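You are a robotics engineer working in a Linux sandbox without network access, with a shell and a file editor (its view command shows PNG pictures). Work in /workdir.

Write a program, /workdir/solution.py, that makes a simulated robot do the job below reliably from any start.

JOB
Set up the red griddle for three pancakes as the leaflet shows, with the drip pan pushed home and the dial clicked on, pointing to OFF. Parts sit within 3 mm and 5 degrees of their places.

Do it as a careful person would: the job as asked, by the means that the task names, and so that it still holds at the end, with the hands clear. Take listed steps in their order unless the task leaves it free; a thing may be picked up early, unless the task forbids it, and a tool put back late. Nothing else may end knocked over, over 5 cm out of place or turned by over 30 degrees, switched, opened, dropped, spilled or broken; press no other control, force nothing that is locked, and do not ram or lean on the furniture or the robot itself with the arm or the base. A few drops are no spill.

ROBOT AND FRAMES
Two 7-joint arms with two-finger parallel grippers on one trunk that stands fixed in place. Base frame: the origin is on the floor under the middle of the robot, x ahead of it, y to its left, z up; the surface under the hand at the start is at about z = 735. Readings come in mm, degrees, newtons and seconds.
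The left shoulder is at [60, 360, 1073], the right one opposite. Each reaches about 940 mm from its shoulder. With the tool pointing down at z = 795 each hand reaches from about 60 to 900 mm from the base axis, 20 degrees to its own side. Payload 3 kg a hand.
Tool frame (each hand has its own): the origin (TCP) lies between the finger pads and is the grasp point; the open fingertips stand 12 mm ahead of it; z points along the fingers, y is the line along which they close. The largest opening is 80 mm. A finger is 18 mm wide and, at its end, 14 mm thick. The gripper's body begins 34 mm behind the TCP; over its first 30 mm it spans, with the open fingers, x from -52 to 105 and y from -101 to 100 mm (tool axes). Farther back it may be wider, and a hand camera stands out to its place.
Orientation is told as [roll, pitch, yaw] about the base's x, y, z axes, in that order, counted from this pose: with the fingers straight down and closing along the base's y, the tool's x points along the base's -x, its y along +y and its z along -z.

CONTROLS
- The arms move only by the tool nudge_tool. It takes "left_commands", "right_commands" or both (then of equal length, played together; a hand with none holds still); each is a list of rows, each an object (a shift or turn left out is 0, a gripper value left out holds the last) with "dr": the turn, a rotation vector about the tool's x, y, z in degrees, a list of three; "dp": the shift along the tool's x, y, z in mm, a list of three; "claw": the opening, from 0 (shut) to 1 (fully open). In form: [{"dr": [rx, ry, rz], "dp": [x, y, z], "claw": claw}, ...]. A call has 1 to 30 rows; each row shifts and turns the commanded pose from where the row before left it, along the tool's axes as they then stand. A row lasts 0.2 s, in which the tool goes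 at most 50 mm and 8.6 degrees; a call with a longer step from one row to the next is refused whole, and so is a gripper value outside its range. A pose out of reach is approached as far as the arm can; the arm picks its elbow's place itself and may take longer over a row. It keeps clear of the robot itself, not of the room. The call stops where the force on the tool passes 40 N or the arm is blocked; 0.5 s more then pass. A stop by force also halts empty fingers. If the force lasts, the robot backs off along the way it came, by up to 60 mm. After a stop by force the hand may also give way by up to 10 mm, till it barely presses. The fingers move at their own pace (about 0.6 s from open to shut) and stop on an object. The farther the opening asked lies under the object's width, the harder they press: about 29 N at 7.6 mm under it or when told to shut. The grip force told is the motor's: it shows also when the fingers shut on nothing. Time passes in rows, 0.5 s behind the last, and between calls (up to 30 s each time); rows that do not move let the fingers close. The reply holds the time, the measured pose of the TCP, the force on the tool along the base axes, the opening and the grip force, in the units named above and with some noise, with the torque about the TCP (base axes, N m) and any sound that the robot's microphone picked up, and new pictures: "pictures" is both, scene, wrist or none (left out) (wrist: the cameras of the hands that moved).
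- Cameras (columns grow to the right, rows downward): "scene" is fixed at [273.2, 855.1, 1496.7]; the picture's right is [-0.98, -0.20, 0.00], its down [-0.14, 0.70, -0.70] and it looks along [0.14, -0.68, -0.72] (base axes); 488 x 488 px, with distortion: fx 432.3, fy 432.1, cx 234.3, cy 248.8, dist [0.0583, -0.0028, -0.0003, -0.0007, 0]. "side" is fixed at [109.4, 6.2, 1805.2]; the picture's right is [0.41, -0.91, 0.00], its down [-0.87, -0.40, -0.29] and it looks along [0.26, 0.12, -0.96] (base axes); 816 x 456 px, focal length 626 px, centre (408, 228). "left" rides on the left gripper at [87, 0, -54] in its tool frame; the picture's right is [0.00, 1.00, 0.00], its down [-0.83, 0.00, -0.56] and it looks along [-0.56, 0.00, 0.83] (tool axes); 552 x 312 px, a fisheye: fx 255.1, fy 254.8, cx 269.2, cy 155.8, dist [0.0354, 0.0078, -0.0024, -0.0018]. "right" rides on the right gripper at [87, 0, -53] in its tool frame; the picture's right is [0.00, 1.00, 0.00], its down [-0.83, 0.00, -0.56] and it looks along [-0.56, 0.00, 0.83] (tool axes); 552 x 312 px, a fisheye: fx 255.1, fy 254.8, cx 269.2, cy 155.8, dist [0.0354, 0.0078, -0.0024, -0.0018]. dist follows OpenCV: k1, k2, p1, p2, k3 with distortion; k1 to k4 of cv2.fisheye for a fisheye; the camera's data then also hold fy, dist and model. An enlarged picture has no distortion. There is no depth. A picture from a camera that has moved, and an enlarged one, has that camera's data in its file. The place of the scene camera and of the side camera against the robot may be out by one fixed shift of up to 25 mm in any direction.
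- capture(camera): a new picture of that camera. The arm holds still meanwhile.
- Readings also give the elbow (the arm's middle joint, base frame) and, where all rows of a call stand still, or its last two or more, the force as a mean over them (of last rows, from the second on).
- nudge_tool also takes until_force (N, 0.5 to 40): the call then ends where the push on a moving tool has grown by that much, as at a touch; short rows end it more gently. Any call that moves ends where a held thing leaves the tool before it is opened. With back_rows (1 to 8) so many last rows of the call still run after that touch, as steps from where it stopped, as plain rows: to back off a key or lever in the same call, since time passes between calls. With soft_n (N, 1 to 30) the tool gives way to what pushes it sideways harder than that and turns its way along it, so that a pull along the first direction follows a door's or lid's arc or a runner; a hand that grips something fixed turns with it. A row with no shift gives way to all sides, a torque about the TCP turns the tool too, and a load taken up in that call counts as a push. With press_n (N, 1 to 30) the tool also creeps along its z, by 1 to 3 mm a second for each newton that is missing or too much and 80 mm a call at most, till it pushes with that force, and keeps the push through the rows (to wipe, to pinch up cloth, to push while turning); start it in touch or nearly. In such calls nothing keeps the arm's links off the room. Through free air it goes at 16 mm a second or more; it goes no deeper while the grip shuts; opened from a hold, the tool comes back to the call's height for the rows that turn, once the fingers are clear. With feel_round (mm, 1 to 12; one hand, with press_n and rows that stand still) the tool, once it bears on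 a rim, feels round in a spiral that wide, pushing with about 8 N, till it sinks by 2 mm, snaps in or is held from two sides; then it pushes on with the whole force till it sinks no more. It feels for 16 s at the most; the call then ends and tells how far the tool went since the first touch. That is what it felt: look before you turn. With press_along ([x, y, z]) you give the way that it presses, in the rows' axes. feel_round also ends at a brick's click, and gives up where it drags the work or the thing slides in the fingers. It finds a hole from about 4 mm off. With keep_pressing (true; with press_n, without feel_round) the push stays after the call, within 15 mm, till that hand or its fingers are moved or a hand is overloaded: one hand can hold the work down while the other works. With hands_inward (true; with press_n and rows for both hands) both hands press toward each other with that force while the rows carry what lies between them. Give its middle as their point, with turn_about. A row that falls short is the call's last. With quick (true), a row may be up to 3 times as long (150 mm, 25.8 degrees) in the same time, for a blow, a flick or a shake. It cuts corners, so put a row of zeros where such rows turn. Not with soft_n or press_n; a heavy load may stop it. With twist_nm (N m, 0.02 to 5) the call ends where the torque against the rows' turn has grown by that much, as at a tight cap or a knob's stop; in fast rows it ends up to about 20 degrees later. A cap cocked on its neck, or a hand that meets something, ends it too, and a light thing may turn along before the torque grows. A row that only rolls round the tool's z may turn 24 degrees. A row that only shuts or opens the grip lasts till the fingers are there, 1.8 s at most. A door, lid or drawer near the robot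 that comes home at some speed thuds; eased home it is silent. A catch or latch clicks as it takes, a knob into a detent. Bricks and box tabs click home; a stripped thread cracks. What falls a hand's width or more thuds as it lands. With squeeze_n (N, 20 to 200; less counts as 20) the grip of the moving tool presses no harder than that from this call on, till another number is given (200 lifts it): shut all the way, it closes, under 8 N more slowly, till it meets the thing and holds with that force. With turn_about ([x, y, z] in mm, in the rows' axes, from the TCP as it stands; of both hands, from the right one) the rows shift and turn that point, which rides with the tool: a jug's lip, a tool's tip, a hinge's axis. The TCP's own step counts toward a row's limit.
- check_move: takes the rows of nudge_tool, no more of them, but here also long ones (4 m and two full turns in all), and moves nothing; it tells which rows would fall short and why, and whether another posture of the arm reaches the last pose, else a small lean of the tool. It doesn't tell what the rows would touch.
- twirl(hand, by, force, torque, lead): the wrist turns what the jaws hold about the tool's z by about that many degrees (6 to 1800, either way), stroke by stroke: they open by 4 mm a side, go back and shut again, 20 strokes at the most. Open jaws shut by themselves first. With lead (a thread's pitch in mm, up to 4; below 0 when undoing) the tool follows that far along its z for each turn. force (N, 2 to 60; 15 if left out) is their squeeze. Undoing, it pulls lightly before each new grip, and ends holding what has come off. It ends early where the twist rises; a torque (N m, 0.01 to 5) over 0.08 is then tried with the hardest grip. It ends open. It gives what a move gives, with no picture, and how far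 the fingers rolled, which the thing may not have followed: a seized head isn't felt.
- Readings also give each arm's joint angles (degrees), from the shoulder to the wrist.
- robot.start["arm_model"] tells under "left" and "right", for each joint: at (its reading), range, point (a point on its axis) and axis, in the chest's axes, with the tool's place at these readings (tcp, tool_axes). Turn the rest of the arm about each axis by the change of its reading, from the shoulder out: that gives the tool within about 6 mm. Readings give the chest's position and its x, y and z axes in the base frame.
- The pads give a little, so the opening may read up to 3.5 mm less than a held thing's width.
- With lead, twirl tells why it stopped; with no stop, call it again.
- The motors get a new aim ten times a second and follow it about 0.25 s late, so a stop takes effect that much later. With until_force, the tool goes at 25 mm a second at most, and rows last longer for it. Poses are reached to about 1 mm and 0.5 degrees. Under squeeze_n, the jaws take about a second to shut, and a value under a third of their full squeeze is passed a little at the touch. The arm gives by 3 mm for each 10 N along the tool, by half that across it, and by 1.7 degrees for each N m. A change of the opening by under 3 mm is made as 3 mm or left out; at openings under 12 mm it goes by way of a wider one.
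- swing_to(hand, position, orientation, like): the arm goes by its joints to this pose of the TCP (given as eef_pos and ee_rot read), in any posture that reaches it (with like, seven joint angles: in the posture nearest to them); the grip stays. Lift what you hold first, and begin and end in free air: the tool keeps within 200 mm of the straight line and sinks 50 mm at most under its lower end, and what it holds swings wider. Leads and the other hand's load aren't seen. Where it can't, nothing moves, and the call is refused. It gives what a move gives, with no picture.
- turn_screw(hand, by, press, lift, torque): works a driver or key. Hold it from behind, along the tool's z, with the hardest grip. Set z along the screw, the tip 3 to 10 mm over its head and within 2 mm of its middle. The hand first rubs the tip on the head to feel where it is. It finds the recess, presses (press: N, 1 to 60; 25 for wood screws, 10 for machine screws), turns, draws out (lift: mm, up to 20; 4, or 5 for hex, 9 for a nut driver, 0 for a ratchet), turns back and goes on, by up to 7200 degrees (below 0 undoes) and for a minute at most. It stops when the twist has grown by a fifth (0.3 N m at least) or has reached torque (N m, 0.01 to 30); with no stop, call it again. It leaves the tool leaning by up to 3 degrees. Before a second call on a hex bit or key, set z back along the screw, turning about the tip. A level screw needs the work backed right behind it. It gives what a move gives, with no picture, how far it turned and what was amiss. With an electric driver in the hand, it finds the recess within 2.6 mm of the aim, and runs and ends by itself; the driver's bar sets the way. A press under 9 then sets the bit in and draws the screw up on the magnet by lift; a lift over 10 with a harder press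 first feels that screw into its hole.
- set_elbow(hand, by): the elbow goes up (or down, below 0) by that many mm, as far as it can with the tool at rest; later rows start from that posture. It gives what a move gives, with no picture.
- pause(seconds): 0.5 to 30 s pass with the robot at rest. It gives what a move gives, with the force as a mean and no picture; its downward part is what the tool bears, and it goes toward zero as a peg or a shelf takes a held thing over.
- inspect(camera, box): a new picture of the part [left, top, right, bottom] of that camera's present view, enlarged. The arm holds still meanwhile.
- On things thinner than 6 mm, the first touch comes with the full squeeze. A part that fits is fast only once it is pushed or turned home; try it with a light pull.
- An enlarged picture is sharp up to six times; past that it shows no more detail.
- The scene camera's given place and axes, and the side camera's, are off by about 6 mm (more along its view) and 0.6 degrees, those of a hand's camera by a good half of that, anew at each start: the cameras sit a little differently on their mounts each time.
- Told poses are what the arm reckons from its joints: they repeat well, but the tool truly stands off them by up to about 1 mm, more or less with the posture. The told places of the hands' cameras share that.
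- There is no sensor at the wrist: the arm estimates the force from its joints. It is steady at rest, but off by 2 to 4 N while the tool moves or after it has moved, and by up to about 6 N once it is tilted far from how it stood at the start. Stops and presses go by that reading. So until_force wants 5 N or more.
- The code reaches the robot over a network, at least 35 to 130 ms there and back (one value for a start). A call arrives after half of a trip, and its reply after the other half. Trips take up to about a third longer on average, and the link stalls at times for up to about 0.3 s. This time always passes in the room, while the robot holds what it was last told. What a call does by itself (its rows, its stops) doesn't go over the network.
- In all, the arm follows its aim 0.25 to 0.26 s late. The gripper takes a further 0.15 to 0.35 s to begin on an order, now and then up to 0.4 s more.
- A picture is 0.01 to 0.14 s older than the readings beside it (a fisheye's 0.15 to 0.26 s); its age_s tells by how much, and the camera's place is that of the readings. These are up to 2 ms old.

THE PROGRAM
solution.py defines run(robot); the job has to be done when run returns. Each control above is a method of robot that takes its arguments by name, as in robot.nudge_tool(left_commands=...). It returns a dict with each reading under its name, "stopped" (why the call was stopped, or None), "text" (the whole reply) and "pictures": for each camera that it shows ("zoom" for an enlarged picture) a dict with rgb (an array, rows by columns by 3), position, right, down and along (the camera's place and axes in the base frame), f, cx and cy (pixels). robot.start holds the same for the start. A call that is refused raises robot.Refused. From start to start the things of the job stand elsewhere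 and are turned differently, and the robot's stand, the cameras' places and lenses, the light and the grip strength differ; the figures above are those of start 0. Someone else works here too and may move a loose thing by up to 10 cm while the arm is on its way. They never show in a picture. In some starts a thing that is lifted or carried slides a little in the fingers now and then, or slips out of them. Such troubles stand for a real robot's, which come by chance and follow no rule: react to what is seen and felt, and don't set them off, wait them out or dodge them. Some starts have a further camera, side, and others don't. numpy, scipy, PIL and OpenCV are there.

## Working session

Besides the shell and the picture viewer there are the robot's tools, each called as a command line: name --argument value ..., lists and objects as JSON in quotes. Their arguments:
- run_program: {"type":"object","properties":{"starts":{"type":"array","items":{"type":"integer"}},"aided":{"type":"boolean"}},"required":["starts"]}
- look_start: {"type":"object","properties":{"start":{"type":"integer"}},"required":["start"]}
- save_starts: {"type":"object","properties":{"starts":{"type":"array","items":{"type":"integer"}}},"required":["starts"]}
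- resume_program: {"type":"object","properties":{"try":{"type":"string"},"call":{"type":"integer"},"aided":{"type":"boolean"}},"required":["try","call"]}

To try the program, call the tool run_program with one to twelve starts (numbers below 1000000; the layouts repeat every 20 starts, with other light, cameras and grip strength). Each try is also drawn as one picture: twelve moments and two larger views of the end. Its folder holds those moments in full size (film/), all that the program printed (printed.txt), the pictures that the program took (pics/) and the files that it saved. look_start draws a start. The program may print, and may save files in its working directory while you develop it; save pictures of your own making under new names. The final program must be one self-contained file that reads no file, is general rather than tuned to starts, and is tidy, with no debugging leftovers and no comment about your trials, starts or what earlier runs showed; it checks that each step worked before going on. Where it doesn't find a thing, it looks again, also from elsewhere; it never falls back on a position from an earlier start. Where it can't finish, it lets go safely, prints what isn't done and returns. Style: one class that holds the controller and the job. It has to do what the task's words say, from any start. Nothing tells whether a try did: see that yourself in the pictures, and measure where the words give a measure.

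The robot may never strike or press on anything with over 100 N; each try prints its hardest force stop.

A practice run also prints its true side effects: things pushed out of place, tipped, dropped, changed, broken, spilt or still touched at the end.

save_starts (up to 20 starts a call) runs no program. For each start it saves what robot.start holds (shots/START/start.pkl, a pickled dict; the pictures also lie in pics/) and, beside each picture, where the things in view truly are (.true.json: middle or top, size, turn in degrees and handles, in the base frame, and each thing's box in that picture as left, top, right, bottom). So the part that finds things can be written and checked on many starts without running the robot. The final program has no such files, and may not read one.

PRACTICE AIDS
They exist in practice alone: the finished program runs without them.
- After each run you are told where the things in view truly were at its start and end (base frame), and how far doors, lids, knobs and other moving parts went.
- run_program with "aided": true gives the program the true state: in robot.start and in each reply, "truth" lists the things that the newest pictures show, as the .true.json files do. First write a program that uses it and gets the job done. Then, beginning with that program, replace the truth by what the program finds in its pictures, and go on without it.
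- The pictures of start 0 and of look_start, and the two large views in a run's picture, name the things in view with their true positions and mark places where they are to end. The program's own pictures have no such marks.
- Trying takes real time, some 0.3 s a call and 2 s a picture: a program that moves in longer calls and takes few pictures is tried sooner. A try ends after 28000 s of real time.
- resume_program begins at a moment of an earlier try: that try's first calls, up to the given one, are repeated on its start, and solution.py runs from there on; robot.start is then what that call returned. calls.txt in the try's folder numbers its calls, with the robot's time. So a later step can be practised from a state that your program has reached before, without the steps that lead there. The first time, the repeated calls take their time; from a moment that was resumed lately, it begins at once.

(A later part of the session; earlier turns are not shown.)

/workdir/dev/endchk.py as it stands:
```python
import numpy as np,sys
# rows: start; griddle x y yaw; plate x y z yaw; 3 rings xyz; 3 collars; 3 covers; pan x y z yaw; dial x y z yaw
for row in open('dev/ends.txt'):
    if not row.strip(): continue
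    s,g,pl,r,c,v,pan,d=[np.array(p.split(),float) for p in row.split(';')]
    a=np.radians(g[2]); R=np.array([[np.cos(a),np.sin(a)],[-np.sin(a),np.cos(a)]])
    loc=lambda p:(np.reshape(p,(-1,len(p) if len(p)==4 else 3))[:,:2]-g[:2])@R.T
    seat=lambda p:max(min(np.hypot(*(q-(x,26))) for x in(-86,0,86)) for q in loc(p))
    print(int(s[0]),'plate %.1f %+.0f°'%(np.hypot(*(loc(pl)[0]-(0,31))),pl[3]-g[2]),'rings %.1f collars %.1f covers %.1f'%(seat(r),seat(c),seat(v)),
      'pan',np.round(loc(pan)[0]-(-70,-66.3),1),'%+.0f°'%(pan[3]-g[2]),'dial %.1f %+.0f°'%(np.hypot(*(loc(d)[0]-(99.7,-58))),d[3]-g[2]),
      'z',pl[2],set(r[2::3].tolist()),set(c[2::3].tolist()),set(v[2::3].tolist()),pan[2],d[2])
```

run_program --starts '[80,81,82,83,84,85]' --aided false

```text
start 80: the program ran to its end; ended at 582 s after 297 calls; force stops 0; side effects: none; picture: runs/033_start80/film.png
truly, at the start (base frame, mm): red griddle middle [506.0, 177.0, 765.0], turned -90.0 degrees; griddle plate middle [445.0, 555.0, 758.0], turned 0.0 degrees; pancake ring middle [344.0, 291.0, 755.0], turned -49.0 degrees; paper collar middle [362.0, 53.0, 761.0], turned -3.0 degrees; steam cover middle [268.0, -147.0, 786.0], turned 104.0 degrees; pancake ring middle [393.0, 418.0, 763.0], turned -115.0 degrees; paper collar middle [486.0, -133.0, 769.0], turned 116.0 degrees; steam cover middle [440.0, -289.0, 786.0], turned -164.0 degrees; pancake ring middle [575.0, 421.0, 763.0], turned -90.0 degrees; paper collar middle [605.0, -96.0, 769.0], turned -15.0 degrees; steam cover middle [607.0, -190.0, 788.0], turned 174.0 degrees; drip pan middle [388.0, -47.0, 754.0], turned -90.0 degrees; heat dial middle [388.0, -143.0, 752.0], turned -29.0 degrees; beater whisk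 middle [685.0, -361.0, 819.0], turned -90.0 degrees; whisk rack middle [685.0, -395.0, 800.0], turned -90.0 degrees; beater whisk middle [685.0, -429.0, 819.0], turned -90.0 degrees
truly, at the end (base frame, mm): red griddle middle [506.0, 177.0, 765.0], turned -90.0 degrees; griddle plate middle [537.0, 177.0, 796.0], turned -89.0 degrees; pancake ring middle [532.0, 176.0, 806.0], turned -78.0 degrees; paper collar middle [534.0, 90.0, 812.0], turned -9.0 degrees; steam cover middle [531.0, 262.0, 831.0], turned 105.0 degrees; pancake ring middle [531.0, 262.0, 806.0], turned -69.0 degrees; paper collar middle [531.0, 262.0, 812.0], turned 114.0 degrees; steam cover middle [533.0, 91.0, 831.0], turned -166.0 degrees; pancake ring middle [534.0, 90.0, 806.0], turned -119.0 degrees; paper collar middle [532.0, 177.0, 812.0], turned 75.0 degrees; steam cover middle [532.0, 177.0, 831.0], turned -170.0 degrees; drip pan middle [439.0, 246.0, 756.0], turned -89.0 degrees; heat dial middle [448.0, 77.0, 792.0], turned -89.0 degrees; brass pinion middle [553.0, -711.0, 743.0], turned -90.0 degrees; pump collar middle [560.0, 764.0, 744.0], turned -90.0 degrees; brass pinion middle [553.0, -655.0, 743.0], turned -90.0 degrees
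The pan slipped out of the fingers.
The griddle is set up.

start 81: the program ran to its end; ended at 573 s after 299 calls; force stops 0; side effects: none; picture: runs/033_start81/film.png
truly, at the start (base frame, mm): red griddle middle [550.0, 225.0, 765.0], turned -90.0 degrees; griddle plate middle [603.0, 634.0, 758.0], turned 169.0 degrees; pancake ring middle [375.0, 349.0, 755.0], turned 62.0 degrees; paper collar middle [413.0, -93.0, 769.0], turned -172.0 degrees; steam cover middle [393.0, -222.0, 788.0], turned 69.0 degrees; pancake ring middle [436.0, 475.0, 763.0], turned 36.0 degrees; paper collar middle [520.0, -91.0, 769.0], turned 21.0 degrees; steam cover middle [495.0, -179.0, 788.0], turned -90.0 degrees; pancake ring middle [633.0, 438.0, 763.0], turned 106.0 degrees; paper collar middle [672.0, -55.0, 767.0], turned -115.0 degrees; steam cover middle [602.0, -222.0, 788.0], turned -115.0 degrees; drip pan middle [369.0, 70.0, 751.0], turned 24.0 degrees; heat dial middle [457.0, 24.0, 752.0], turned -173.0 degrees; white prep board middle [495.0, -93.0, 739.0], turned -90.0 degrees; beater whisk middle [735.0, -311.0, 819.0], turned -90.0 degrees; wooden crank knob middle [610.0, -390.0, 753.0], turned -90.0 degrees
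truly, at the end (base frame, mm): red griddle middle [552.0, 225.0, 765.0], turned -90.0 degrees; griddle plate middle [582.0, 225.0, 796.0], turned -90.0 degrees; pancake ring middle [577.0, 312.0, 806.0], turned 107.0 degrees; paper collar middle [577.0, 312.0, 812.0], turned -171.0 degrees; steam cover middle [577.0, 224.0, 831.0], turned 74.0 degrees; pancake ring middle [576.0, 225.0, 806.0], turned -9.0 degrees; paper collar middle [577.0, 225.0, 812.0], turned -53.0 degrees; steam cover middle [577.0, 311.0, 831.0], turned -90.0 degrees; pancake ring middle [576.0, 138.0, 806.0], turned 75.0 degrees; paper collar middle [576.0, 138.0, 812.0], turned -115.0 degrees; steam cover middle [577.0, 139.0, 831.0], turned -85.0 degrees; drip pan middle [485.0, 295.0, 756.0], turned -90.0 degrees; heat dial middle [493.0, 125.0, 792.0], turned -90.0 degrees; thumb nut middle [603.0, -722.0, 743.0], turned -90.0 degrees; brass pinion middle [603.0, -661.0, 743.0], turned -90.0 degrees; thumb nut middle [603.0, -784.0, 743.0], turned -90.0 degrees
The ring slipped out of the fingers.
The griddle is set up.

start 82: the program ran to its end; ended at 540 s after 278 calls; force stops 0; side effects: none; picture: runs/033_start82/film.png
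truly, at the start (base frame, mm): red griddle middle [594.0, 228.0, 765.0], turned -91.0 degrees; griddle plate middle [645.0, 647.0, 758.0], turned -171.0 degrees; pancake ring middle [440.0, 475.0, 763.0], turned -90.0 degrees; paper collar middle [437.0, -79.0, 769.0], turned -90.0 degrees; steam cover middle [433.0, -179.0, 788.0], turned -90.0 degrees; pancake ring middle [525.0, 442.0, 763.0], turned -25.0 degrees; paper collar middle [545.0, -82.0, 769.0], turned -90.0 degrees; steam cover middle [556.0, -238.0, 786.0], turned -104.0 degrees; pancake ring middle [662.0, 448.0, 763.0], turned -115.0 degrees; paper collar middle [685.0, -79.0, 769.0], turned -94.0 degrees; steam cover middle [683.0, -188.0, 788.0], turned -88.0 degrees; drip pan middle [488.0, 3.0, 754.0], turned -90.0 degrees; heat dial middle [610.0, 34.0, 752.0], turned 108.0 degrees; beater whisk middle [785.0, -311.0, 819.0], turned -90.0 degrees; beater whisk middle [785.0, -379.0, 819.0], turned -90.0 degrees; whisk rack middle [785.0, -345.0, 800.0], turned -90.0 degrees
truly, at the end (base frame, mm): red griddle middle [594.0, 228.0, 765.0], turned -91.0 degrees; griddle plate middle [625.0, 228.0, 796.0], turned -91.0 degrees; pancake ring middle [622.0, 313.0, 806.0], turned -61.0 degrees; paper collar middle [619.0, 227.0, 812.0], turned -46.0 degrees; steam cover middle [621.0, 313.0, 831.0], turned -91.0 degrees; pancake ring middle [619.0, 228.0, 806.0], turned 50.0 degrees; paper collar middle [621.0, 313.0, 812.0], turned -88.0 degrees; steam cover middle [619.0, 229.0, 831.0], turned 121.0 degrees; pancake ring middle [618.0, 142.0, 806.0], turned -161.0 degrees; paper collar middle [617.0, 142.0, 812.0], turned -66.0 degrees; steam cover middle [618.0, 143.0, 831.0], turned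 -57.0 degrees; drip pan middle [529.0, 299.0, 756.0], turned -91.0 degrees; heat dial middle [534.0, 129.0, 792.0], turned -91.0 degrees; thumb nut middle [653.0, -722.0, 743.0], turned -90.0 degrees; brass pinion middle [653.0, -661.0, 743.0], turned -90.0 degrees; thumb nut middle [653.0, -784.0, 743.0], turned -90.0 degrees
The griddle is set up.

start 83: the program ran to its end; ended at 475 s after 263 calls; force stops 0; side effects: none; picture: runs/033_start83/film.png
truly, at the start (base frame, mm): red griddle middle [518.0, 165.0, 765.0], turned -95.0 degrees; griddle plate middle [545.0, 598.0, 758.0], turned 12.0 degrees; pancake ring middle [353.0, 352.0, 761.0], turned -126.0 degrees; paper collar middle [336.0, 52.0, 761.0], turned -179.0 degrees; steam cover middle [278.0, -274.0, 785.0], turned 131.0 degrees; pancake ring middle [459.0, 392.0, 763.0], turned 78.0 degrees; paper collar middle [445.0, -132.0, 769.0], turned -90.0 degrees; steam cover middle [478.0, -241.0, 788.0], turned 151.0 degrees; pancake ring middle [550.0, 425.0, 763.0], turned -90.0 degrees; paper collar middle [582.0, -66.0, 769.0], turned -87.0 degrees; steam cover middle [589.0, -273.0, 785.0], turned 179.0 degrees; drip pan middle [329.0, -62.0, 754.0], turned 130.0 degrees; heat dial middle [515.0, -47.0, 752.0], turned -65.0 degrees; white prep board middle [445.0, -143.0, 739.0], turned -90.0 degrees; leaflet middle [763.0, 266.0, 868.0], turned -92.0 degrees; beater whisk middle [685.0, -361.0, 819.0], turned -90.0 degrees
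truly, at the end (base frame, mm): red griddle middle [518.0, 165.0, 765.0], turned -95.0 degrees; griddle plate middle [549.0, 163.0, 796.0], turned -95.0 degrees; pancake ring middle [551.0, 249.0, 806.0], turned -70.0 degrees; paper collar middle [536.0, 77.0, 812.0], turned 173.0 degrees; steam cover middle [544.0, 162.0, 831.0], turned 126.0 degrees; pancake ring middle [543.0, 164.0, 806.0], turned 73.0 degrees; paper collar middle [544.0, 164.0, 812.0], turned -50.0 degrees; steam cover middle [551.0, 249.0, 831.0], turned 146.0 degrees; pancake ring middle [536.0, 77.0, 806.0], turned -95.0 degrees; paper collar middle [551.0, 249.0, 812.0], turned -74.0 degrees; steam cover middle [536.0, 77.0, 831.0], turned -142.0 degrees; drip pan middle [458.0, 241.0, 755.0], turned -95.0 degrees; heat dial middle [451.0, 71.0, 792.0], turned -95.0 degrees; brass pinion middle [553.0, -711.0, 743.0], turned -90.0 degrees; pump collar middle [560.0, 764.0, 744.0], turned -90.0 degrees; brass pinion middle [553.0, -655.0, 743.0], turned -90.0 degrees
The griddle is set up.

start 84: the program ran to its end; ended at 608 s after 314 calls; force stops 0; side effects: none; picture: runs/033_start84/film.png
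truly, at the start (base frame, mm): red griddle middle [562.0, 135.0, 765.0], turned -90.0 degrees; griddle plate middle [599.0, 583.0, 757.0], turned -172.0 degrees; pancake ring middle [404.0, 386.0, 763.0], turned 125.0 degrees; paper collar middle [390.0, -174.0, 769.0], turned -89.0 degrees; steam cover middle [324.0, -269.0, 787.0], turned 28.0 degrees; pancake ring middle [401.0, 285.0, 759.0], turned -122.0 degrees; paper collar middle [498.0, -175.0, 769.0], turned -89.0 degrees; steam cover middle [456.0, -277.0, 788.0], turned -20.0 degrees; pancake ring middle [523.0, 365.0, 763.0], turned 50.0 degrees; paper collar middle [606.0, -170.0, 769.0], turned -89.0 degrees; steam cover middle [612.0, -269.0, 788.0], turned -89.0 degrees; drip pan middle [375.0, -38.0, 752.0], turned -163.0 degrees; heat dial middle [584.0, -94.0, 752.0], turned -19.0 degrees; beater whisk middle [735.0, -411.0, 819.0], turned -90.0 degrees; whisk rack middle [735.0, -445.0, 800.0], turned -90.0 degrees; beater whisk middle [735.0, -479.0, 819.0], turned -90.0 degrees
truly, at the end (base frame, mm): red griddle middle [562.0, 135.0, 765.0], turned -90.0 degrees; griddle plate middle [592.0, 135.0, 796.0], turned -90.0 degrees; pancake ring middle [587.0, 221.0, 806.0], turned 170.0 degrees; paper collar middle [588.0, 50.0, 812.0], turned -90.0 degrees; steam cover middle [588.0, 221.0, 831.0], turned 32.0 degrees; pancake ring middle [587.0, 136.0, 806.0], turned -92.0 degrees; paper collar middle [587.0, 221.0, 812.0], turned -85.0 degrees; steam cover middle [586.0, 50.0, 831.0], turned -20.0 degrees; pancake ring middle [588.0, 49.0, 806.0], turned 49.0 degrees; paper collar middle [587.0, 135.0, 812.0], turned 174.0 degrees; steam cover middle [587.0, 136.0, 831.0], turned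 -90.0 degrees; drip pan middle [496.0, 206.0, 756.0], turned -90.0 degrees; heat dial middle [503.0, 35.0, 792.0], turned -90.0 degrees; beater jar middle [635.0, -595.0, 791.0], turned -90.0 degrees; pump collar middle [610.0, 714.0, 744.0], turned -90.0 degrees; brass pinion middle [603.0, -705.0, 743.0], turned -90.0 degrees
The collar slipped out of the fingers.
The griddle is set up.

start 85: the program ran to its end; ended at 506 s after 281 calls; force stops 0; side effects: none; picture: runs/033_start85/film.png
truly, at the start (base frame, mm): red griddle middle [557.0, 232.0, 765.0], turned -91.0 degrees; griddle plate middle [438.0, 656.0, 758.0], turned 21.0 degrees; pancake ring middle [399.0, 367.0, 755.0], turned -68.0 degrees; paper collar middle [388.0, -74.0, 769.0], turned -91.0 degrees; steam cover middle [382.0, -174.0, 788.0], turned -91.0 degrees; pancake ring middle [403.0, 477.0, 763.0], turned -78.0 degrees; paper collar middle [476.0, -96.0, 769.0], turned -2.0 degrees; steam cover middle [487.0, -197.0, 788.0], turned -26.0 degrees; pancake ring middle [600.0, 475.0, 763.0], turned -90.0 degrees; paper collar middle [620.0, -93.0, 769.0], turned 88.0 degrees; steam cover middle [608.0, -186.0, 788.0], turned 10.0 degrees; drip pan middle [401.0, 51.0, 753.0], turned 2.0 degrees; heat dial middle [478.0, 23.0, 752.0], turned -124.0 degrees; leaflet middle [813.0, 266.0, 868.0], turned -95.0 degrees; white prep board middle [496.0, -90.0, 739.0], turned -91.0 degrees; white prep board middle [495.0, 543.0, 739.0], turned -90.0 degrees
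truly, at the end (base frame, mm): red griddle middle [557.0, 232.0, 765.0], turned -92.0 degrees; griddle plate middle [587.0, 230.0, 796.0], turned -91.0 degrees; pancake ring middle [584.0, 316.0, 806.0], turned -24.0 degrees; paper collar middle [582.0, 231.0, 812.0], turned -47.0 degrees; steam cover middle [581.0, 232.0, 831.0], turned -93.0 degrees; pancake ring middle [582.0, 231.0, 806.0], turned -34.0 degrees; paper collar middle [584.0, 316.0, 812.0], turned -4.0 degrees; steam cover middle [584.0, 316.0, 831.0], turned -27.0 degrees; pancake ring middle [581.0, 144.0, 806.0], turned -88.0 degrees; paper collar middle [581.0, 144.0, 812.0], turned 130.0 degrees; steam cover middle [580.0, 145.0, 831.0], turned 29.0 degrees; drip pan middle [492.0, 304.0, 756.0], turned -92.0 degrees; heat dial middle [495.0, 133.0, 792.0], turned -92.0 degrees; thumb nut middle [603.0, -722.0, 743.0], turned -90.0 degrees; brass pinion middle [603.0, -661.0, 743.0], turned -90.0 degrees; thumb nut middle [603.0, -784.0, 743.0], turned -90.0 degrees
The cover slipped out of the fingers.
The griddle is set up.
```

```bash
cd /workdir; cat > dev/ends.txt <<'E'
80;506 177 -90;537 177 796 -89;532 176 806 531 262 806 534 90 806;534 90 812 531 262 812 532 177 812;531 262 831 533 91 831 532 177 831;439 246 756 -89;448 77 792 -89
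81;552 225 -90;582 225 796 -90;577 312 806 576 225 806 576 138 806;577 312 812 577 225 812 576 138 812;577 224 831 577 311 831 577 139 831;485 295 756 -90;493 125 792 -90
82;594 228 -91;625 228 796 -91;622 313 806 619 228 806 618 142 806;619 227 812 621 313 812 617 142 812;621 313 831 619 229 831 618 143 831;529 299 756 -91;534 129 792 -91
83;518 165 -95;549 163 796 -95;551 249 806 543 164 806 536 77 806;536 77 812 544 164 812 551 249 812;544 162 831 551 249 831 536 77 831;458 241 755 -95;451 71 792 -95
84;562 135 -90;592 135 796 -90;587 221 806 587 136 806 588 49 806;588 50 812 587 221 812 587 135 812;588 221 831 586 50 831 587 136 831;496 206 756 -90;503 35 792 -90
85;557 232 -92;587 230 796 -91;584 316 806 582 231 806 581 144 806;582 231 812 584 316 812 581 144 812;581 232 831 584 316 831 580 145 831;492 304 756 -92;495 133 792 -92
E
python3 dev/endchk.py
```

```text
80 plate 0.0 +1° rings 2.2 collars 2.2 covers 1.4 pan [ 1.  -0.7] +1° dial 0.3 +1° z 796.0 {806.0} {812.0} {831.0} 756.0 792.0
81 plate 1.0 +0° rings 2.2 collars 2.2 covers 1.4 pan [ 0.  -0.7] +0° dial 1.0 +0° z 796.0 {806.0} {812.0} {831.0} 756.0 792.0
82 plate 0.5 +0° rings 1.1 collars 1.6 covers 1.8 pan [0.1 0.1] +0° dial 0.4 +0° z 796.0 {806.0} {812.0} {831.0} 756.0 792.0
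83 plate 0.7 +0° rings 1.6 collars 1.3 covers 0.7 pan [-0.5 -0.1] +0° dial 0.6 +0° z 796.0 {806.0} {812.0} {831.0} 755.0 792.0
84 plate 1.0 +0° rings 1.4 collars 1.0 covers 2.2 pan [-1.   0.3] +0° dial 1.0 +0° z 796.0 {806.0} {812.0} {831.0} 756.0 792.0
85 plate 1.3 +1° rings 2.2 collars 2.2 covers 2.2 pan [ 0.3 -1.2] +0° dial 1.5 +0° z 796.0 {806.0} {812.0} {831.0} 756.0 792.0
```

run_program --starts '[86,87,88,89,90,91]' --aided false

```text
start 86: the program ran to its end; ended at 524 s after 280 calls; force stops 0; side effects: none; picture: runs/034_start86/film.png
truly, at the start (base frame, mm): red griddle middle [491.0, 170.0, 765.0], turned -88.0 degrees; griddle plate middle [502.0, 569.0, 758.0], turned 178.0 degrees; pancake ring middle [325.0, 354.0, 762.0], turned 79.0 degrees; paper collar middle [358.0, -130.0, 769.0], turned -157.0 degrees; steam cover middle [316.0, -278.0, 786.0], turned 102.0 degrees; pancake ring middle [448.0, 427.0, 763.0], turned 20.0 degrees; paper collar middle [472.0, -134.0, 769.0], turned -176.0 degrees; steam cover middle [449.0, -222.0, 788.0], turned -90.0 degrees; pancake ring middle [562.0, 390.0, 763.0], turned -62.0 degrees; paper collar middle [606.0, -96.0, 769.0], turned -62.0 degrees; steam cover middle [587.0, -203.0, 788.0], turned -113.0 degrees; drip pan middle [331.0, -15.0, 754.0], turned -160.0 degrees; heat dial middle [410.0, -32.0, 752.0], turned -83.0 degrees; beater whisk middle [685.0, -361.0, 819.0], turned -90.0 degrees; leaflet middle [743.0, 243.0, 868.0], turned -88.0 degrees; whisk rack middle [685.0, -395.0, 800.0], turned -90.0 degrees
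truly, at the end (base frame, mm): red griddle middle [491.0, 170.0, 765.0], turned -88.0 degrees; griddle plate middle [522.0, 171.0, 796.0], turned -88.0 degrees; pancake ring middle [515.0, 257.0, 806.0], turned 126.0 degrees; paper collar middle [516.0, 170.0, 812.0], turned 160.0 degrees; steam cover middle [519.0, 85.0, 831.0], turned 103.0 degrees; pancake ring middle [517.0, 170.0, 806.0], turned -23.0 degrees; paper collar middle [520.0, 84.0, 812.0], turned 97.0 degrees; steam cover middle [515.0, 257.0, 831.0], turned -88.0 degrees; pancake ring middle [520.0, 85.0, 806.0], turned -91.0 degrees; paper collar middle [515.0, 256.0, 812.0], turned -59.0 degrees; steam cover middle [516.0, 171.0, 831.0], turned -111.0 degrees; drip pan middle [422.0, 238.0, 756.0], turned -88.0 degrees; heat dial middle [435.0, 69.0, 792.0], turned -88.0 degrees; brass pinion middle [553.0, -711.0, 743.0], turned -90.0 degrees; brass pinion middle [553.0, -655.0, 743.0], turned -90.0 degrees; pump collar middle [560.0, 764.0, 744.0], turned -90.0 degrees
The griddle is set up.

start 87: the program ran to its end; ended at 609 s after 331 calls; force stops 0; side effects: none; picture: runs/034_start87/film.png
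truly, at the start (base frame, mm): red griddle middle [504.0, 282.0, 765.0], turned -95.0 degrees; griddle plate middle [489.0, 676.0, 758.0], turned 1.0 degrees; pancake ring middle [332.0, 475.0, 763.0], turned 113.0 degrees; paper collar middle [337.0, -29.0, 769.0], turned -90.0 degrees; steam cover middle [333.0, -129.0, 788.0], turned -90.0 degrees; pancake ring middle [448.0, 557.0, 763.0], turned -93.0 degrees; paper collar middle [445.0, -32.0, 769.0], turned -90.0 degrees; steam cover middle [445.0, -129.0, 788.0], turned -90.0 degrees; pancake ring middle [591.0, 550.0, 763.0], turned 5.0 degrees; paper collar middle [553.0, -29.0, 769.0], turned -90.0 degrees; steam cover middle [568.0, -189.0, 786.0], turned 26.0 degrees; drip pan middle [388.0, 53.0, 754.0], turned -90.0 degrees; heat dial middle [321.0, 151.0, 744.0], turned 70.0 degrees; beater whisk middle [685.0, -261.0, 819.0], turned -90.0 degrees; white prep board middle [445.0, -43.0, 739.0], turned -90.0 degrees; whisk rack middle [685.0, -295.0, 800.0], turned -90.0 degrees
truly, at the end (base frame, mm): red griddle middle [504.0, 282.0, 765.0], turned -95.0 degrees; griddle plate middle [534.0, 280.0, 796.0], turned -95.0 degrees; pancake ring middle [537.0, 366.0, 806.0], turned 137.0 degrees; paper collar middle [521.0, 196.0, 812.0], turned -51.0 degrees; steam cover middle [530.0, 281.0, 831.0], turned -96.0 degrees; pancake ring middle [529.0, 280.0, 806.0], turned -69.0 degrees; paper collar middle [529.0, 280.0, 812.0], turned -52.0 degrees; steam cover middle [538.0, 366.0, 831.0], turned -96.0 degrees; pancake ring middle [521.0, 195.0, 806.0], turned 2.0 degrees; paper collar middle [537.0, 366.0, 812.0], turned -95.0 degrees; steam cover middle [521.0, 194.0, 831.0], turned 67.0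 degrees; drip pan middle [443.0, 358.0, 756.0], turned -95.0 degrees; heat dial middle [437.0, 188.0, 792.0], turned -95.0 degrees; thumb nut middle [553.0, -672.0, 743.0], turned -90.0 degrees; thumb nut middle [553.0, -734.0, 743.0], turned -90.0 degrees; red drive gear middle [537.0, -825.0, 767.0], turned -90.0 degrees
The ring slipped out of the fingers.
The pan slipped out of the fingers.
The griddle is set up.

start 88: the program ran to its end; ended at 540 s after 287 calls; force stops 0; side effects: none; picture: runs/034_start88/film.png
truly, at the start (base frame, mm): red griddle middle [508.0, 224.0, 765.0], turned -90.0 degrees; griddle plate middle [445.0, 655.0, 758.0], turned -94.0 degrees; pancake ring middle [341.0, 389.0, 760.0], turned 114.0 degrees; paper collar middle [321.0, -57.0, 769.0], turned -127.0 degrees; steam cover middle [333.0, -179.0, 788.0], turned -90.0 degrees; pancake ring middle [467.0, 441.0, 763.0], turned 43.0 degrees; paper collar middle [529.0, 18.0, 769.0], turned -96.0 degrees; steam cover middle [439.0, -162.0, 788.0], turned 12.0 degrees; pancake ring middle [579.0, 517.0, 763.0], turned -12.0 degrees; paper collar middle [553.0, -79.0, 769.0], turned -90.0 degrees; steam cover middle [557.0, -179.0, 788.0], turned -90.0 degrees; drip pan middle [325.0, 109.0, 746.0], turned -34.0 degrees; heat dial middle [442.0, -8.0, 752.0], turned 174.0 degrees; beater whisk middle [685.0, -311.0, 819.0], turned -90.0 degrees; whisk rack middle [685.0, -345.0, 800.0], turned -90.0 degrees; beater whisk middle [685.0, -379.0, 819.0], turned -90.0 degrees
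truly, at the end (base frame, mm): red griddle middle [508.0, 224.0, 765.0], turned -90.0 degrees; griddle plate middle [538.0, 223.0, 796.0], turned -90.0 degrees; pancake ring middle [534.0, 310.0, 806.0], turned 158.0 degrees; paper collar middle [534.0, 136.0, 812.0], turned -98.0 degrees; steam cover middle [532.0, 137.0, 831.0], turned -90.0 degrees; pancake ring middle [533.0, 223.0, 806.0], turned 27.0 degrees; paper collar middle [533.0, 223.0, 812.0], turned -52.0 degrees; steam cover middle [534.0, 224.0, 831.0], turned 12.0 degrees; pancake ring middle [533.0, 137.0, 806.0], turned -13.0 degrees; paper collar middle [534.0, 309.0, 812.0], turned -89.0 degrees; steam cover middle [533.0, 309.0, 831.0], turned -90.0 degrees; drip pan middle [442.0, 294.0, 756.0], turned -90.0 degrees; heat dial middle [449.0, 124.0, 792.0], turned -90.0 degrees; thumb nut middle [553.0, -722.0, 743.0], turned -90.0 degrees; brass pinion middle [553.0, -661.0, 743.0], turned -90.0 degrees; thumb nut middle [553.0, -784.0, 743.0], turned -90.0 degrees
The griddle is set up.

start 89: the program ran to its end; ended at 551 s after 299 calls; force stops 0; side effects: none; picture: runs/034_start89/film.png
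truly, at the start (base frame, mm): red griddle middle [529.0, 163.0, 765.0], turned -90.0 degrees; griddle plate middle [430.0, 583.0, 758.0], turned -3.0 degrees; pancake ring middle [365.0, 297.0, 755.0], turned 39.0 degrees; paper collar middle [363.0, -119.0, 769.0], turned -27.0 degrees; steam cover middle [313.0, -234.0, 788.0], turned -68.0 degrees; pancake ring middle [467.0, 454.0, 763.0], turned 92.0 degrees; paper collar middle [443.0, -130.0, 769.0], turned -91.0 degrees; steam cover middle [441.0, -227.0, 788.0], turned -91.0 degrees; pancake ring middle [550.0, 425.0, 763.0], turned -90.0 degrees; paper collar middle [620.0, -125.0, 767.0], turned -23.0 degrees; steam cover middle [570.0, -239.0, 788.0], turned 44.0 degrees; drip pan middle [325.0, 51.0, 746.0], turned -158.0 degrees; heat dial middle [404.0, -49.0, 752.0], turned -102.0 degrees; beater whisk middle [685.0, -361.0, 819.0], turned -90.0 degrees; whisk rack middle [685.0, -395.0, 800.0], turned -90.0 degrees; leaflet middle [771.0, 252.0, 868.0], turned -81.0 degrees
truly, at the end (base frame, mm): red griddle middle [529.0, 163.0, 765.0], turned -90.0 degrees; griddle plate middle [560.0, 162.0, 796.0], turned -90.0 degrees; pancake ring middle [555.0, 248.0, 806.0], turned 82.0 degrees; paper collar middle [555.0, 75.0, 812.0], turned -23.0 degrees; steam cover middle [555.0, 77.0, 831.0], turned -68.0 degrees; pancake ring middle [556.0, 162.0, 806.0], turned 62.0 degrees; paper collar middle [555.0, 248.0, 812.0], turned -91.0 degrees; steam cover middle [555.0, 248.0, 831.0], turned -90.0 degrees; pancake ring middle [555.0, 75.0, 806.0], turned -90.0 degrees; paper collar middle [556.0, 162.0, 812.0], turned 24.0 degrees; steam cover middle [555.0, 163.0, 831.0], turned 40.0 degrees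; drip pan middle [462.0, 233.0, 755.0], turned -90.0 degrees; heat dial middle [470.0, 63.0, 792.0], turned -91.0 degrees; brass pinion middle [553.0, -711.0, 743.0], turned -90.0 degrees; pump collar middle [560.0, 764.0, 744.0], turned -90.0 degrees; brass pinion middle [553.0, -655.0, 743.0], turned -90.0 degrees
The ring slipped out of the fingers.
The griddle is set up.

start 90: the program ran to its end; ended at 649 s after 341 calls; force stops 0; side effects: none; picture: runs/034_start90/film.png
truly, at the start (base frame, mm): red griddle middle [587.0, 123.0, 765.0], turned -95.0 degrees; griddle plate middle [553.0, 555.0, 758.0], turned -164.0 degrees; pancake ring middle [423.0, 321.0, 763.0], turned 133.0 degrees; paper collar middle [532.0, -101.0, 769.0], turned 78.0 degrees; steam cover middle [398.0, -308.0, 786.0], turned 18.0 degrees; pancake ring middle [545.0, 371.0, 763.0], turned -90.0 degrees; paper collar middle [551.0, -176.0, 769.0], turned -90.0 degrees; steam cover middle [551.0, -273.0, 788.0], turned -90.0 degrees; pancake ring middle [648.0, 340.0, 763.0], turned 94.0 degrees; paper collar middle [697.0, -158.0, 769.0], turned -32.0 degrees; steam cover middle [653.0, -330.0, 786.0], turned 83.0 degrees; drip pan middle [432.0, -83.0, 754.0], turned -180.0 degrees; heat dial middle [621.0, -91.0, 752.0], turned -65.0 degrees; white prep board middle [551.0, -187.0, 739.0], turned -90.0 degrees; leaflet middle [850.0, 255.0, 868.0], turned -92.0 degrees; white prep board middle [545.0, 443.0, 739.0], turned -90.0 degrees
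truly, at the end (base frame, mm): red griddle middle [589.0, 123.0, 765.0], turned -96.0 degrees; griddle plate middle [618.0, 121.0, 796.0], turned -96.0 degrees; pancake ring middle [622.0, 207.0, 806.0], turned 172.0 degrees; paper collar middle [622.0, 207.0, 812.0], turned 73.0 degrees; steam cover middle [623.0, 207.0, 831.0], turned 13.0 degrees; pancake ring middle [604.0, 35.0, 806.0], turned -96.0 degrees; paper collar middle [604.0, 36.0, 812.0], turned -52.0 degrees; steam cover middle [612.0, 122.0, 831.0], turned -94.0 degrees; pancake ring middle [613.0, 121.0, 806.0], turned 74.0 degrees; paper collar middle [613.0, 120.0, 812.0], turned 6.0 degrees; steam cover middle [604.0, 36.0, 831.0], turned 122.0 degrees; drip pan middle [530.0, 200.0, 755.0], turned -96.0 degrees; heat dial middle [520.0, 30.0, 792.0], turned -96.0 degrees; beater jar middle [685.0, -595.0, 791.0], turned -90.0 degrees; brass pinion middle [653.0, -705.0, 743.0], turned -90.0 degrees; pump collar middle [660.0, 714.0, 744.0], turned -90.0 degrees
The dial slipped out of the fingers.
The griddle is set up.

start 91: the program ran to its end; ended at 527 s after 278 calls; force stops 0; side effects: none; picture: runs/034_start91/film.png
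truly, at the start (base frame, mm): red griddle middle [500.0, 175.0, 765.0], turned -90.0 degrees; griddle plate middle [489.0, 595.0, 758.0], turned -167.0 degrees; pancake ring middle [352.0, 369.0, 763.0], turned -69.0 degrees; paper collar middle [337.0, -129.0, 769.0], turned -90.0 degrees; steam cover middle [305.0, -234.0, 788.0], turned 172.0 degrees; pancake ring middle [445.0, 421.0, 763.0], turned -90.0 degrees; paper collar middle [495.0, -154.0, 769.0], turned -52.0 degrees; steam cover middle [432.0, -263.0, 788.0], turned -160.0 degrees; pancake ring middle [555.0, 440.0, 763.0], turned 13.0 degrees; paper collar middle [592.0, -58.0, 769.0], turned -5.0 degrees; steam cover middle [600.0, -190.0, 788.0], turned 26.0 degrees; drip pan middle [388.0, -47.0, 754.0], turned -90.0 degrees; heat dial middle [525.0, -24.0, 752.0], turned 71.0 degrees; beater whisk middle [685.0, -361.0, 819.0], turned -90.0 degrees; leaflet middle [738.0, 110.0, 868.0], turned -89.0 degrees; whisk rack middle [685.0, -395.0, 800.0], turned -90.0 degrees
truly, at the end (base frame, mm): red griddle middle [500.0, 175.0, 765.0], turned -90.0 degrees; griddle plate middle [532.0, 175.0, 796.0], turned -90.0 degrees; pancake ring middle [526.0, 261.0, 806.0], turned -22.0 degrees; paper collar middle [527.0, 88.0, 812.0], turned -105.0 degrees; steam cover middle [526.0, 89.0, 831.0], turned 172.0 degrees; pancake ring middle [526.0, 174.0, 806.0], turned -45.0 degrees; paper collar middle [526.0, 174.0, 812.0], turned -97.0 degrees; steam cover middle [525.0, 260.0, 831.0], turned -160.0 degrees; pancake ring middle [527.0, 88.0, 806.0], turned 12.0 degrees; paper collar middle [525.0, 261.0, 812.0], turned -5.0 degrees; steam cover middle [527.0, 175.0, 831.0], turned 41.0 degrees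; drip pan middle [434.0, 245.0, 756.0], turned -90.0 degrees; heat dial middle [442.0, 75.0, 792.0], turned -90.0 degrees; brass pinion middle [553.0, -711.0, 743.0], turned -90.0 degrees; pump collar middle [560.0, 764.0, 744.0], turned -90.0 degrees; brass pinion middle [553.0, -655.0, 743.0], turned -90.0 degrees
The griddle is set up.
```

```bash
cd /workdir; cat >> dev/ends.txt <<'E'
86;491 170 -88;522 171 796 -88;515 257 806 517 170 806 520 85 806;516 170 812 520 84 812 515 256 812;519 85 831 515 257 831 516 171 831;422 238 756 -88;435 69 792 -88
87;504 282 -95;534 280 796 -95;537 366 806 529 280 806 521 195 806;521 196 812 529 280 812 537 366 812;530 281 831 538 366 831 521 194 831;443 358 756 -95;437 188 792 -95
88;508 224 -90;538 223 796 -90;534 310 806 533 223 806 533 137 806;534 136 812 533 223 812 534 309 812;532 137 831 534 224 831 533 309 831;442 294 756 -90;449 124 792 -90
89;529 163 -90;560 162 796 -90;555 248 806 556 162 806 555 75 806;555 75 812 555 248 812 556 162 812;555 77 831 555 248 831 555 163 831;462 233 755 -90;470 63 792 -91
90;589 123 -96;618 121 796 -96;622 207 806 604 35 806 613 121 806;622 207 812 604 36 812 613 120 812;623 207 831 612 122 831 604 36 831;530 200 755 -96;520 30 792 -96
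91;500 175 -90;532 175 796 -90;526 261 806 526 174 806 527 88 806;527 88 812 526 174 812 525 261 812;526 89 831 525 260 831 527 175 831;434 245 756 -90;442 75 792 -90
E
python3 dev/endchk.py | tail -6
```

```text
86 plate 0.1 +0° rings 1.0 collars 1.3 covers 1.0 pan [-0.4 -0.3] +0° dial 1.7 +0° z 796.0 {806.0} {812.0} {831.0} 756.0 792.0
87 plate 1.1 +0° rings 1.7 collars 2.4 covers 1.4 pan [-0.4 -1.1] +0° dial 0.6 +0° z 796.0 {806.0} {812.0} {831.0} 756.0 792.0
88 plate 1.4 +0° rings 1.4 collars 2.0 covers 2.2 pan [0.  0.3] +0° dial 1.0 +0° z 796.0 {806.0} {812.0} {831.0} 756.0 792.0
89 plate 1.0 +0° rings 2.0 collars 2.0 covers 1.0 pan [ 0.  -0.7] +0° dial 1.0 -1° z 796.0 {806.0} {812.0} {831.0} 755.0 792.0
90 plate 2.2 +0° rings 2.2 collars 2.2 covers 3.3 pan [-0.4 -0.4] +0° dial 0.9 +0° z 796.0 {806.0} {812.0} {831.0} 755.0 792.0
91 plate 1.0 +0° rings 1.4 collars 1.4 covers 1.4 pan [0.  0.3] +0° dial 0.3 +0° z 796.0 {806.0} {812.0} {831.0} 756.0 792.0
```

run_program --starts '[92,93,94,95]' --aided false

```text
start 92: the program ran to its end; ended at 572 s after 302 calls; force stops 0; side effects: none; picture: runs/035_start92/film.png
truly, at the start (base frame, mm): red griddle middle [513.0, 170.0, 765.0], turned -89.0 degrees; griddle plate middle [505.0, 585.0, 758.0], turned 178.0 degrees; pancake ring middle [323.0, 297.0, 755.0], turned -58.0 degrees; paper collar middle [362.0, 55.0, 761.0], turned -46.0 degrees; steam cover middle [270.0, -164.0, 787.0], turned 86.0 degrees; pancake ring middle [443.0, 419.0, 763.0], turned -91.0 degrees; paper collar middle [445.0, -132.0, 769.0], turned -90.0 degrees; steam cover middle [449.0, -269.0, 788.0], turned -3.0 degrees; pancake ring middle [576.0, 441.0, 763.0], turned 66.0 degrees; paper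 collar middle [588.0, -49.0, 769.0], turned -97.0 degrees; steam cover middle [572.0, -282.0, 786.0], turned -79.0 degrees; drip pan middle [388.0, -47.0, 754.0], turned -90.0 degrees; heat dial middle [521.0, -90.0, 752.0], turned -10.0 degrees; white prep board middle [445.0, -143.0, 739.0], turned -90.0 degrees; leaflet middle [768.0, 263.0, 868.0], turned -83.0 degrees; beater whisk middle [685.0, -361.0, 819.0], turned -90.0 degrees
truly, at the end (base frame, mm): red griddle middle [513.0, 170.0, 765.0], turned -89.0 degrees; griddle plate middle [544.0, 170.0, 796.0], turned -89.0 degrees; pancake ring middle [538.0, 256.0, 806.0], turned -87.0 degrees; paper collar middle [541.0, 84.0, 812.0], turned -44.0 degrees; steam cover middle [538.0, 257.0, 831.0], turned 88.0 degrees; pancake ring middle [540.0, 169.0, 806.0], turned -135.0 degrees; paper collar middle [540.0, 170.0, 812.0], turned -135.0 degrees; steam cover middle [542.0, 84.0, 831.0], turned -2.0 degrees; pancake ring middle [541.0, 84.0, 806.0], turned 69.0 degrees; paper collar middle [538.0, 256.0, 812.0], turned -81.0 degrees; steam cover middle [539.0, 170.0, 831.0], turned -48.0 degrees; drip pan middle [445.0, 238.0, 756.0], turned -89.0 degrees; heat dial middle [457.0, 68.0, 792.0], turned -89.0 degrees; brass pinion middle [553.0, -711.0, 743.0], turned -90.0 degrees; brass pinion middle [553.0, -655.0, 743.0], turned -90.0 degrees; pump collar middle [560.0, 764.0, 744.0], turned -90.0 degrees
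The ring slipped out of the fingers.
The griddle is set up.

start 93: the program ran to its end; ended at 586 s after 346 calls; force stops 1, the hardest at 52 N; side effects: none; picture: runs/035_start93/film.png
truly, at the start (base frame, mm): red griddle middle [611.0, 81.0, 765.0], turned -83.0 degrees; griddle plate middle [472.0, 510.0, 758.0], turned -97.0 degrees; pancake ring middle [428.0, 238.0, 759.0], turned 80.0 degrees; paper collar middle [465.0, -246.0, 769.0], turned 173.0 degrees; steam cover middle [433.0, -329.0, 788.0], turned -90.0 degrees; pancake ring middle [545.0, 321.0, 763.0], turned -90.0 degrees; paper collar middle [580.0, -214.0, 769.0], turned -87.0 degrees; steam cover middle [545.0, -329.0, 788.0], turned -90.0 degrees; pancake ring middle [663.0, 405.0, 763.0], turned -122.0 degrees; paper collar middle [694.0, -181.0, 769.0], turned 96.0 degrees; steam cover middle [657.0, -329.0, 788.0], turned -90.0 degrees; drip pan middle [430.0, -140.0, 754.0], turned -87.0 degrees; heat dial middle [556.0, -138.0, 752.0], turned -134.0 degrees; white prep board middle [545.0, -243.0, 739.0], turned -90.0 degrees; leaflet middle [856.0, 141.0, 868.0], turned -83.0 degrees; wooden crank knob middle [660.0, -540.0, 753.0], turned -90.0 degrees
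truly, at the end (base frame, mm): red griddle middle [612.0, 81.0, 765.0], turned -83.0 degrees; griddle plate middle [643.0, 85.0, 796.0], turned -83.0 degrees; pancake ring middle [627.0, 170.0, 806.0], turned 57.0 degrees; paper collar middle [627.0, 170.0, 812.0], turned 163.0 degrees; steam cover middle [648.0, -1.0, 831.0], turned -113.0 degrees; pancake ring middle [638.0, 86.0, 806.0], turned -113.0 degrees; paper collar middle [648.0, 1.0, 812.0], turned -40.0 degrees; steam cover middle [638.0, 84.0, 831.0], turned -111.0 degrees; pancake ring middle [648.0, 0.0, 806.0], turned -115.0 degrees; paper collar middle [638.0, 86.0, 812.0], turned 41.0 degrees; steam cover middle [628.0, 171.0, 831.0], turned 111.0 degrees; drip pan middle [537.0, 142.0, 756.0], turned -83.0 degrees; heat dial middle [566.0, -26.0, 792.0], turned -83.0 degrees; beater jar middle [685.0, -645.0, 791.0], turned -90.0 degrees; pump collar middle [660.0, 664.0, 744.0], turned -90.0 degrees; pump collar middle [665.0, 736.0, 744.0], turned -90.0 degrees
The griddle is set up.

start 94: the program ran to its end; ended at 499 s after 263 calls; force stops 0; side effects: none; picture: runs/035_start94/film.png
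truly, at the start (base frame, mm): red griddle middle [507.0, 173.0, 765.0], turned -87.0 degrees; griddle plate middle [537.0, 577.0, 758.0], turned -15.0 degrees; pancake ring middle [333.0, 395.0, 763.0], turned 176.0 degrees; paper collar middle [343.0, -124.0, 769.0], turned -92.0 degrees; steam cover middle [303.0, -281.0, 785.0], turned 172.0 degrees; pancake ring middle [429.0, 415.0, 763.0], turned 161.0 degrees; paper collar middle [451.0, -130.0, 769.0], turned -92.0 degrees; steam cover middle [448.0, -227.0, 788.0], turned -92.0 degrees; pancake ring middle [543.0, 431.0, 763.0], turned -87.0 degrees; paper collar middle [559.0, -130.0, 769.0], turned -92.0 degrees; steam cover middle [560.0, -230.0, 788.0], turned -92.0 degrees; drip pan middle [396.0, -44.0, 754.0], turned -92.0 degrees; heat dial middle [523.0, -47.0, 752.0], turned -67.0 degrees; beater whisk middle [685.0, -361.0, 819.0], turned -90.0 degrees; white prep board middle [451.0, -141.0, 739.0], turned -92.0 degrees; whisk rack middle [685.0, -395.0, 800.0], turned -90.0 degrees
truly, at the end (base frame, mm): red griddle middle [507.0, 173.0, 765.0], turned -87.0 degrees; griddle plate middle [537.0, 174.0, 796.0], turned -87.0 degrees; pancake ring middle [527.0, 260.0, 806.0], turned 134.0 degrees; paper collar middle [537.0, 87.0, 812.0], turned -90.0 degrees; steam cover middle [538.0, 88.0, 831.0], turned 175.0 degrees; pancake ring middle [532.0, 173.0, 806.0], turned 119.0 degrees; paper collar middle [532.0, 173.0, 812.0], turned -131.0 degrees; steam cover middle [527.0, 259.0, 831.0], turned -89.0 degrees; pancake ring middle [537.0, 87.0, 806.0], turned -83.0 degrees; paper collar middle [526.0, 260.0, 812.0], turned -82.0 degrees; steam cover middle [532.0, 174.0, 831.0],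 turned -89.0 degrees; drip pan middle [436.0, 239.0, 756.0], turned -87.0 degrees; heat dial middle [454.0, 70.0, 792.0], turned -86.0 degrees; brass pinion middle [553.0, -711.0, 743.0], turned -90.0 degrees; brass pinion middle [553.0, -655.0, 743.0], turned -90.0 degrees; pump collar middle [560.0, 764.0, 744.0], turned -90.0 degrees
The griddle is set up.

start 95: the program ran to its end; ended at 483 s after 261 calls; force stops 0; side effects: none; picture: runs/035_start95/film.png
truly, at the start (base frame, mm): red griddle middle [568.0, 234.0, 765.0], turned -85.0 degrees; griddle plate middle [495.0, 605.0, 758.0], turned 0.0 degrees; pancake ring middle [373.0, 440.0, 763.0], turned 19.0 degrees; paper collar middle [418.0, -86.0, 769.0], turned -72.0 degrees; steam cover middle [395.0, -232.0, 787.0], turned 175.0 degrees; pancake ring middle [494.0, 491.0, 763.0], turned -45.0 degrees; paper collar middle [410.0, 110.0, 761.0], turned -24.0 degrees; steam cover middle [495.0, -179.0, 788.0], turned -90.0 degrees; pancake ring middle [600.0, 475.0, 763.0], turned -90.0 degrees; paper collar middle [655.0, -37.0, 769.0], turned -147.0 degrees; steam cover middle [659.0, -195.0, 786.0], turned -149.0 degrees; drip pan middle [438.0, 3.0, 754.0], turned -90.0 degrees; heat dial middle [561.0, -73.0, 752.0], turned 41.0 degrees; beater whisk middle [735.0, -311.0, 819.0], turned -90.0 degrees; white prep board middle [495.0, -93.0, 739.0], turned -90.0 degrees; whisk rack middle [735.0, -345.0, 800.0], turned -90.0 degrees
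truly, at the end (base frame, mm): red griddle middle [568.0, 234.0, 765.0], turned -85.0 degrees; griddle plate middle [599.0, 236.0, 796.0], turned -85.0 degrees; pancake ring middle [587.0, 322.0, 806.0], turned -21.0 degrees; paper collar middle [602.0, 149.0, 812.0], turned -67.0 degrees; steam cover middle [594.0, 235.0, 831.0], turned 176.0 degrees; pancake ring middle [601.0, 149.0, 806.0], turned -40.0 degrees; paper collar middle [594.0, 236.0, 812.0], turned -47.0 degrees; steam cover middle [586.0, 321.0, 831.0], turned -85.0 degrees; pancake ring middle [594.0, 236.0, 806.0], turned -100.0 degrees; paper collar middle [588.0, 322.0, 812.0], turned -140.0 degrees; steam cover middle [600.0, 150.0, 831.0], turned -115.0 degrees; drip pan middle [495.0, 298.0, 756.0], turned -85.0 degrees; heat dial middle [518.0, 130.0, 792.0], turned -86.0 degrees; thumb nut middle [603.0, -722.0, 743.0], turned -90.0 degrees; brass pinion middle [603.0, -661.0, 743.0], turned -90.0 degrees; thumb nut middle [603.0, -784.0, 743.0], turned -90.0 degrees
The griddle is set up.
```

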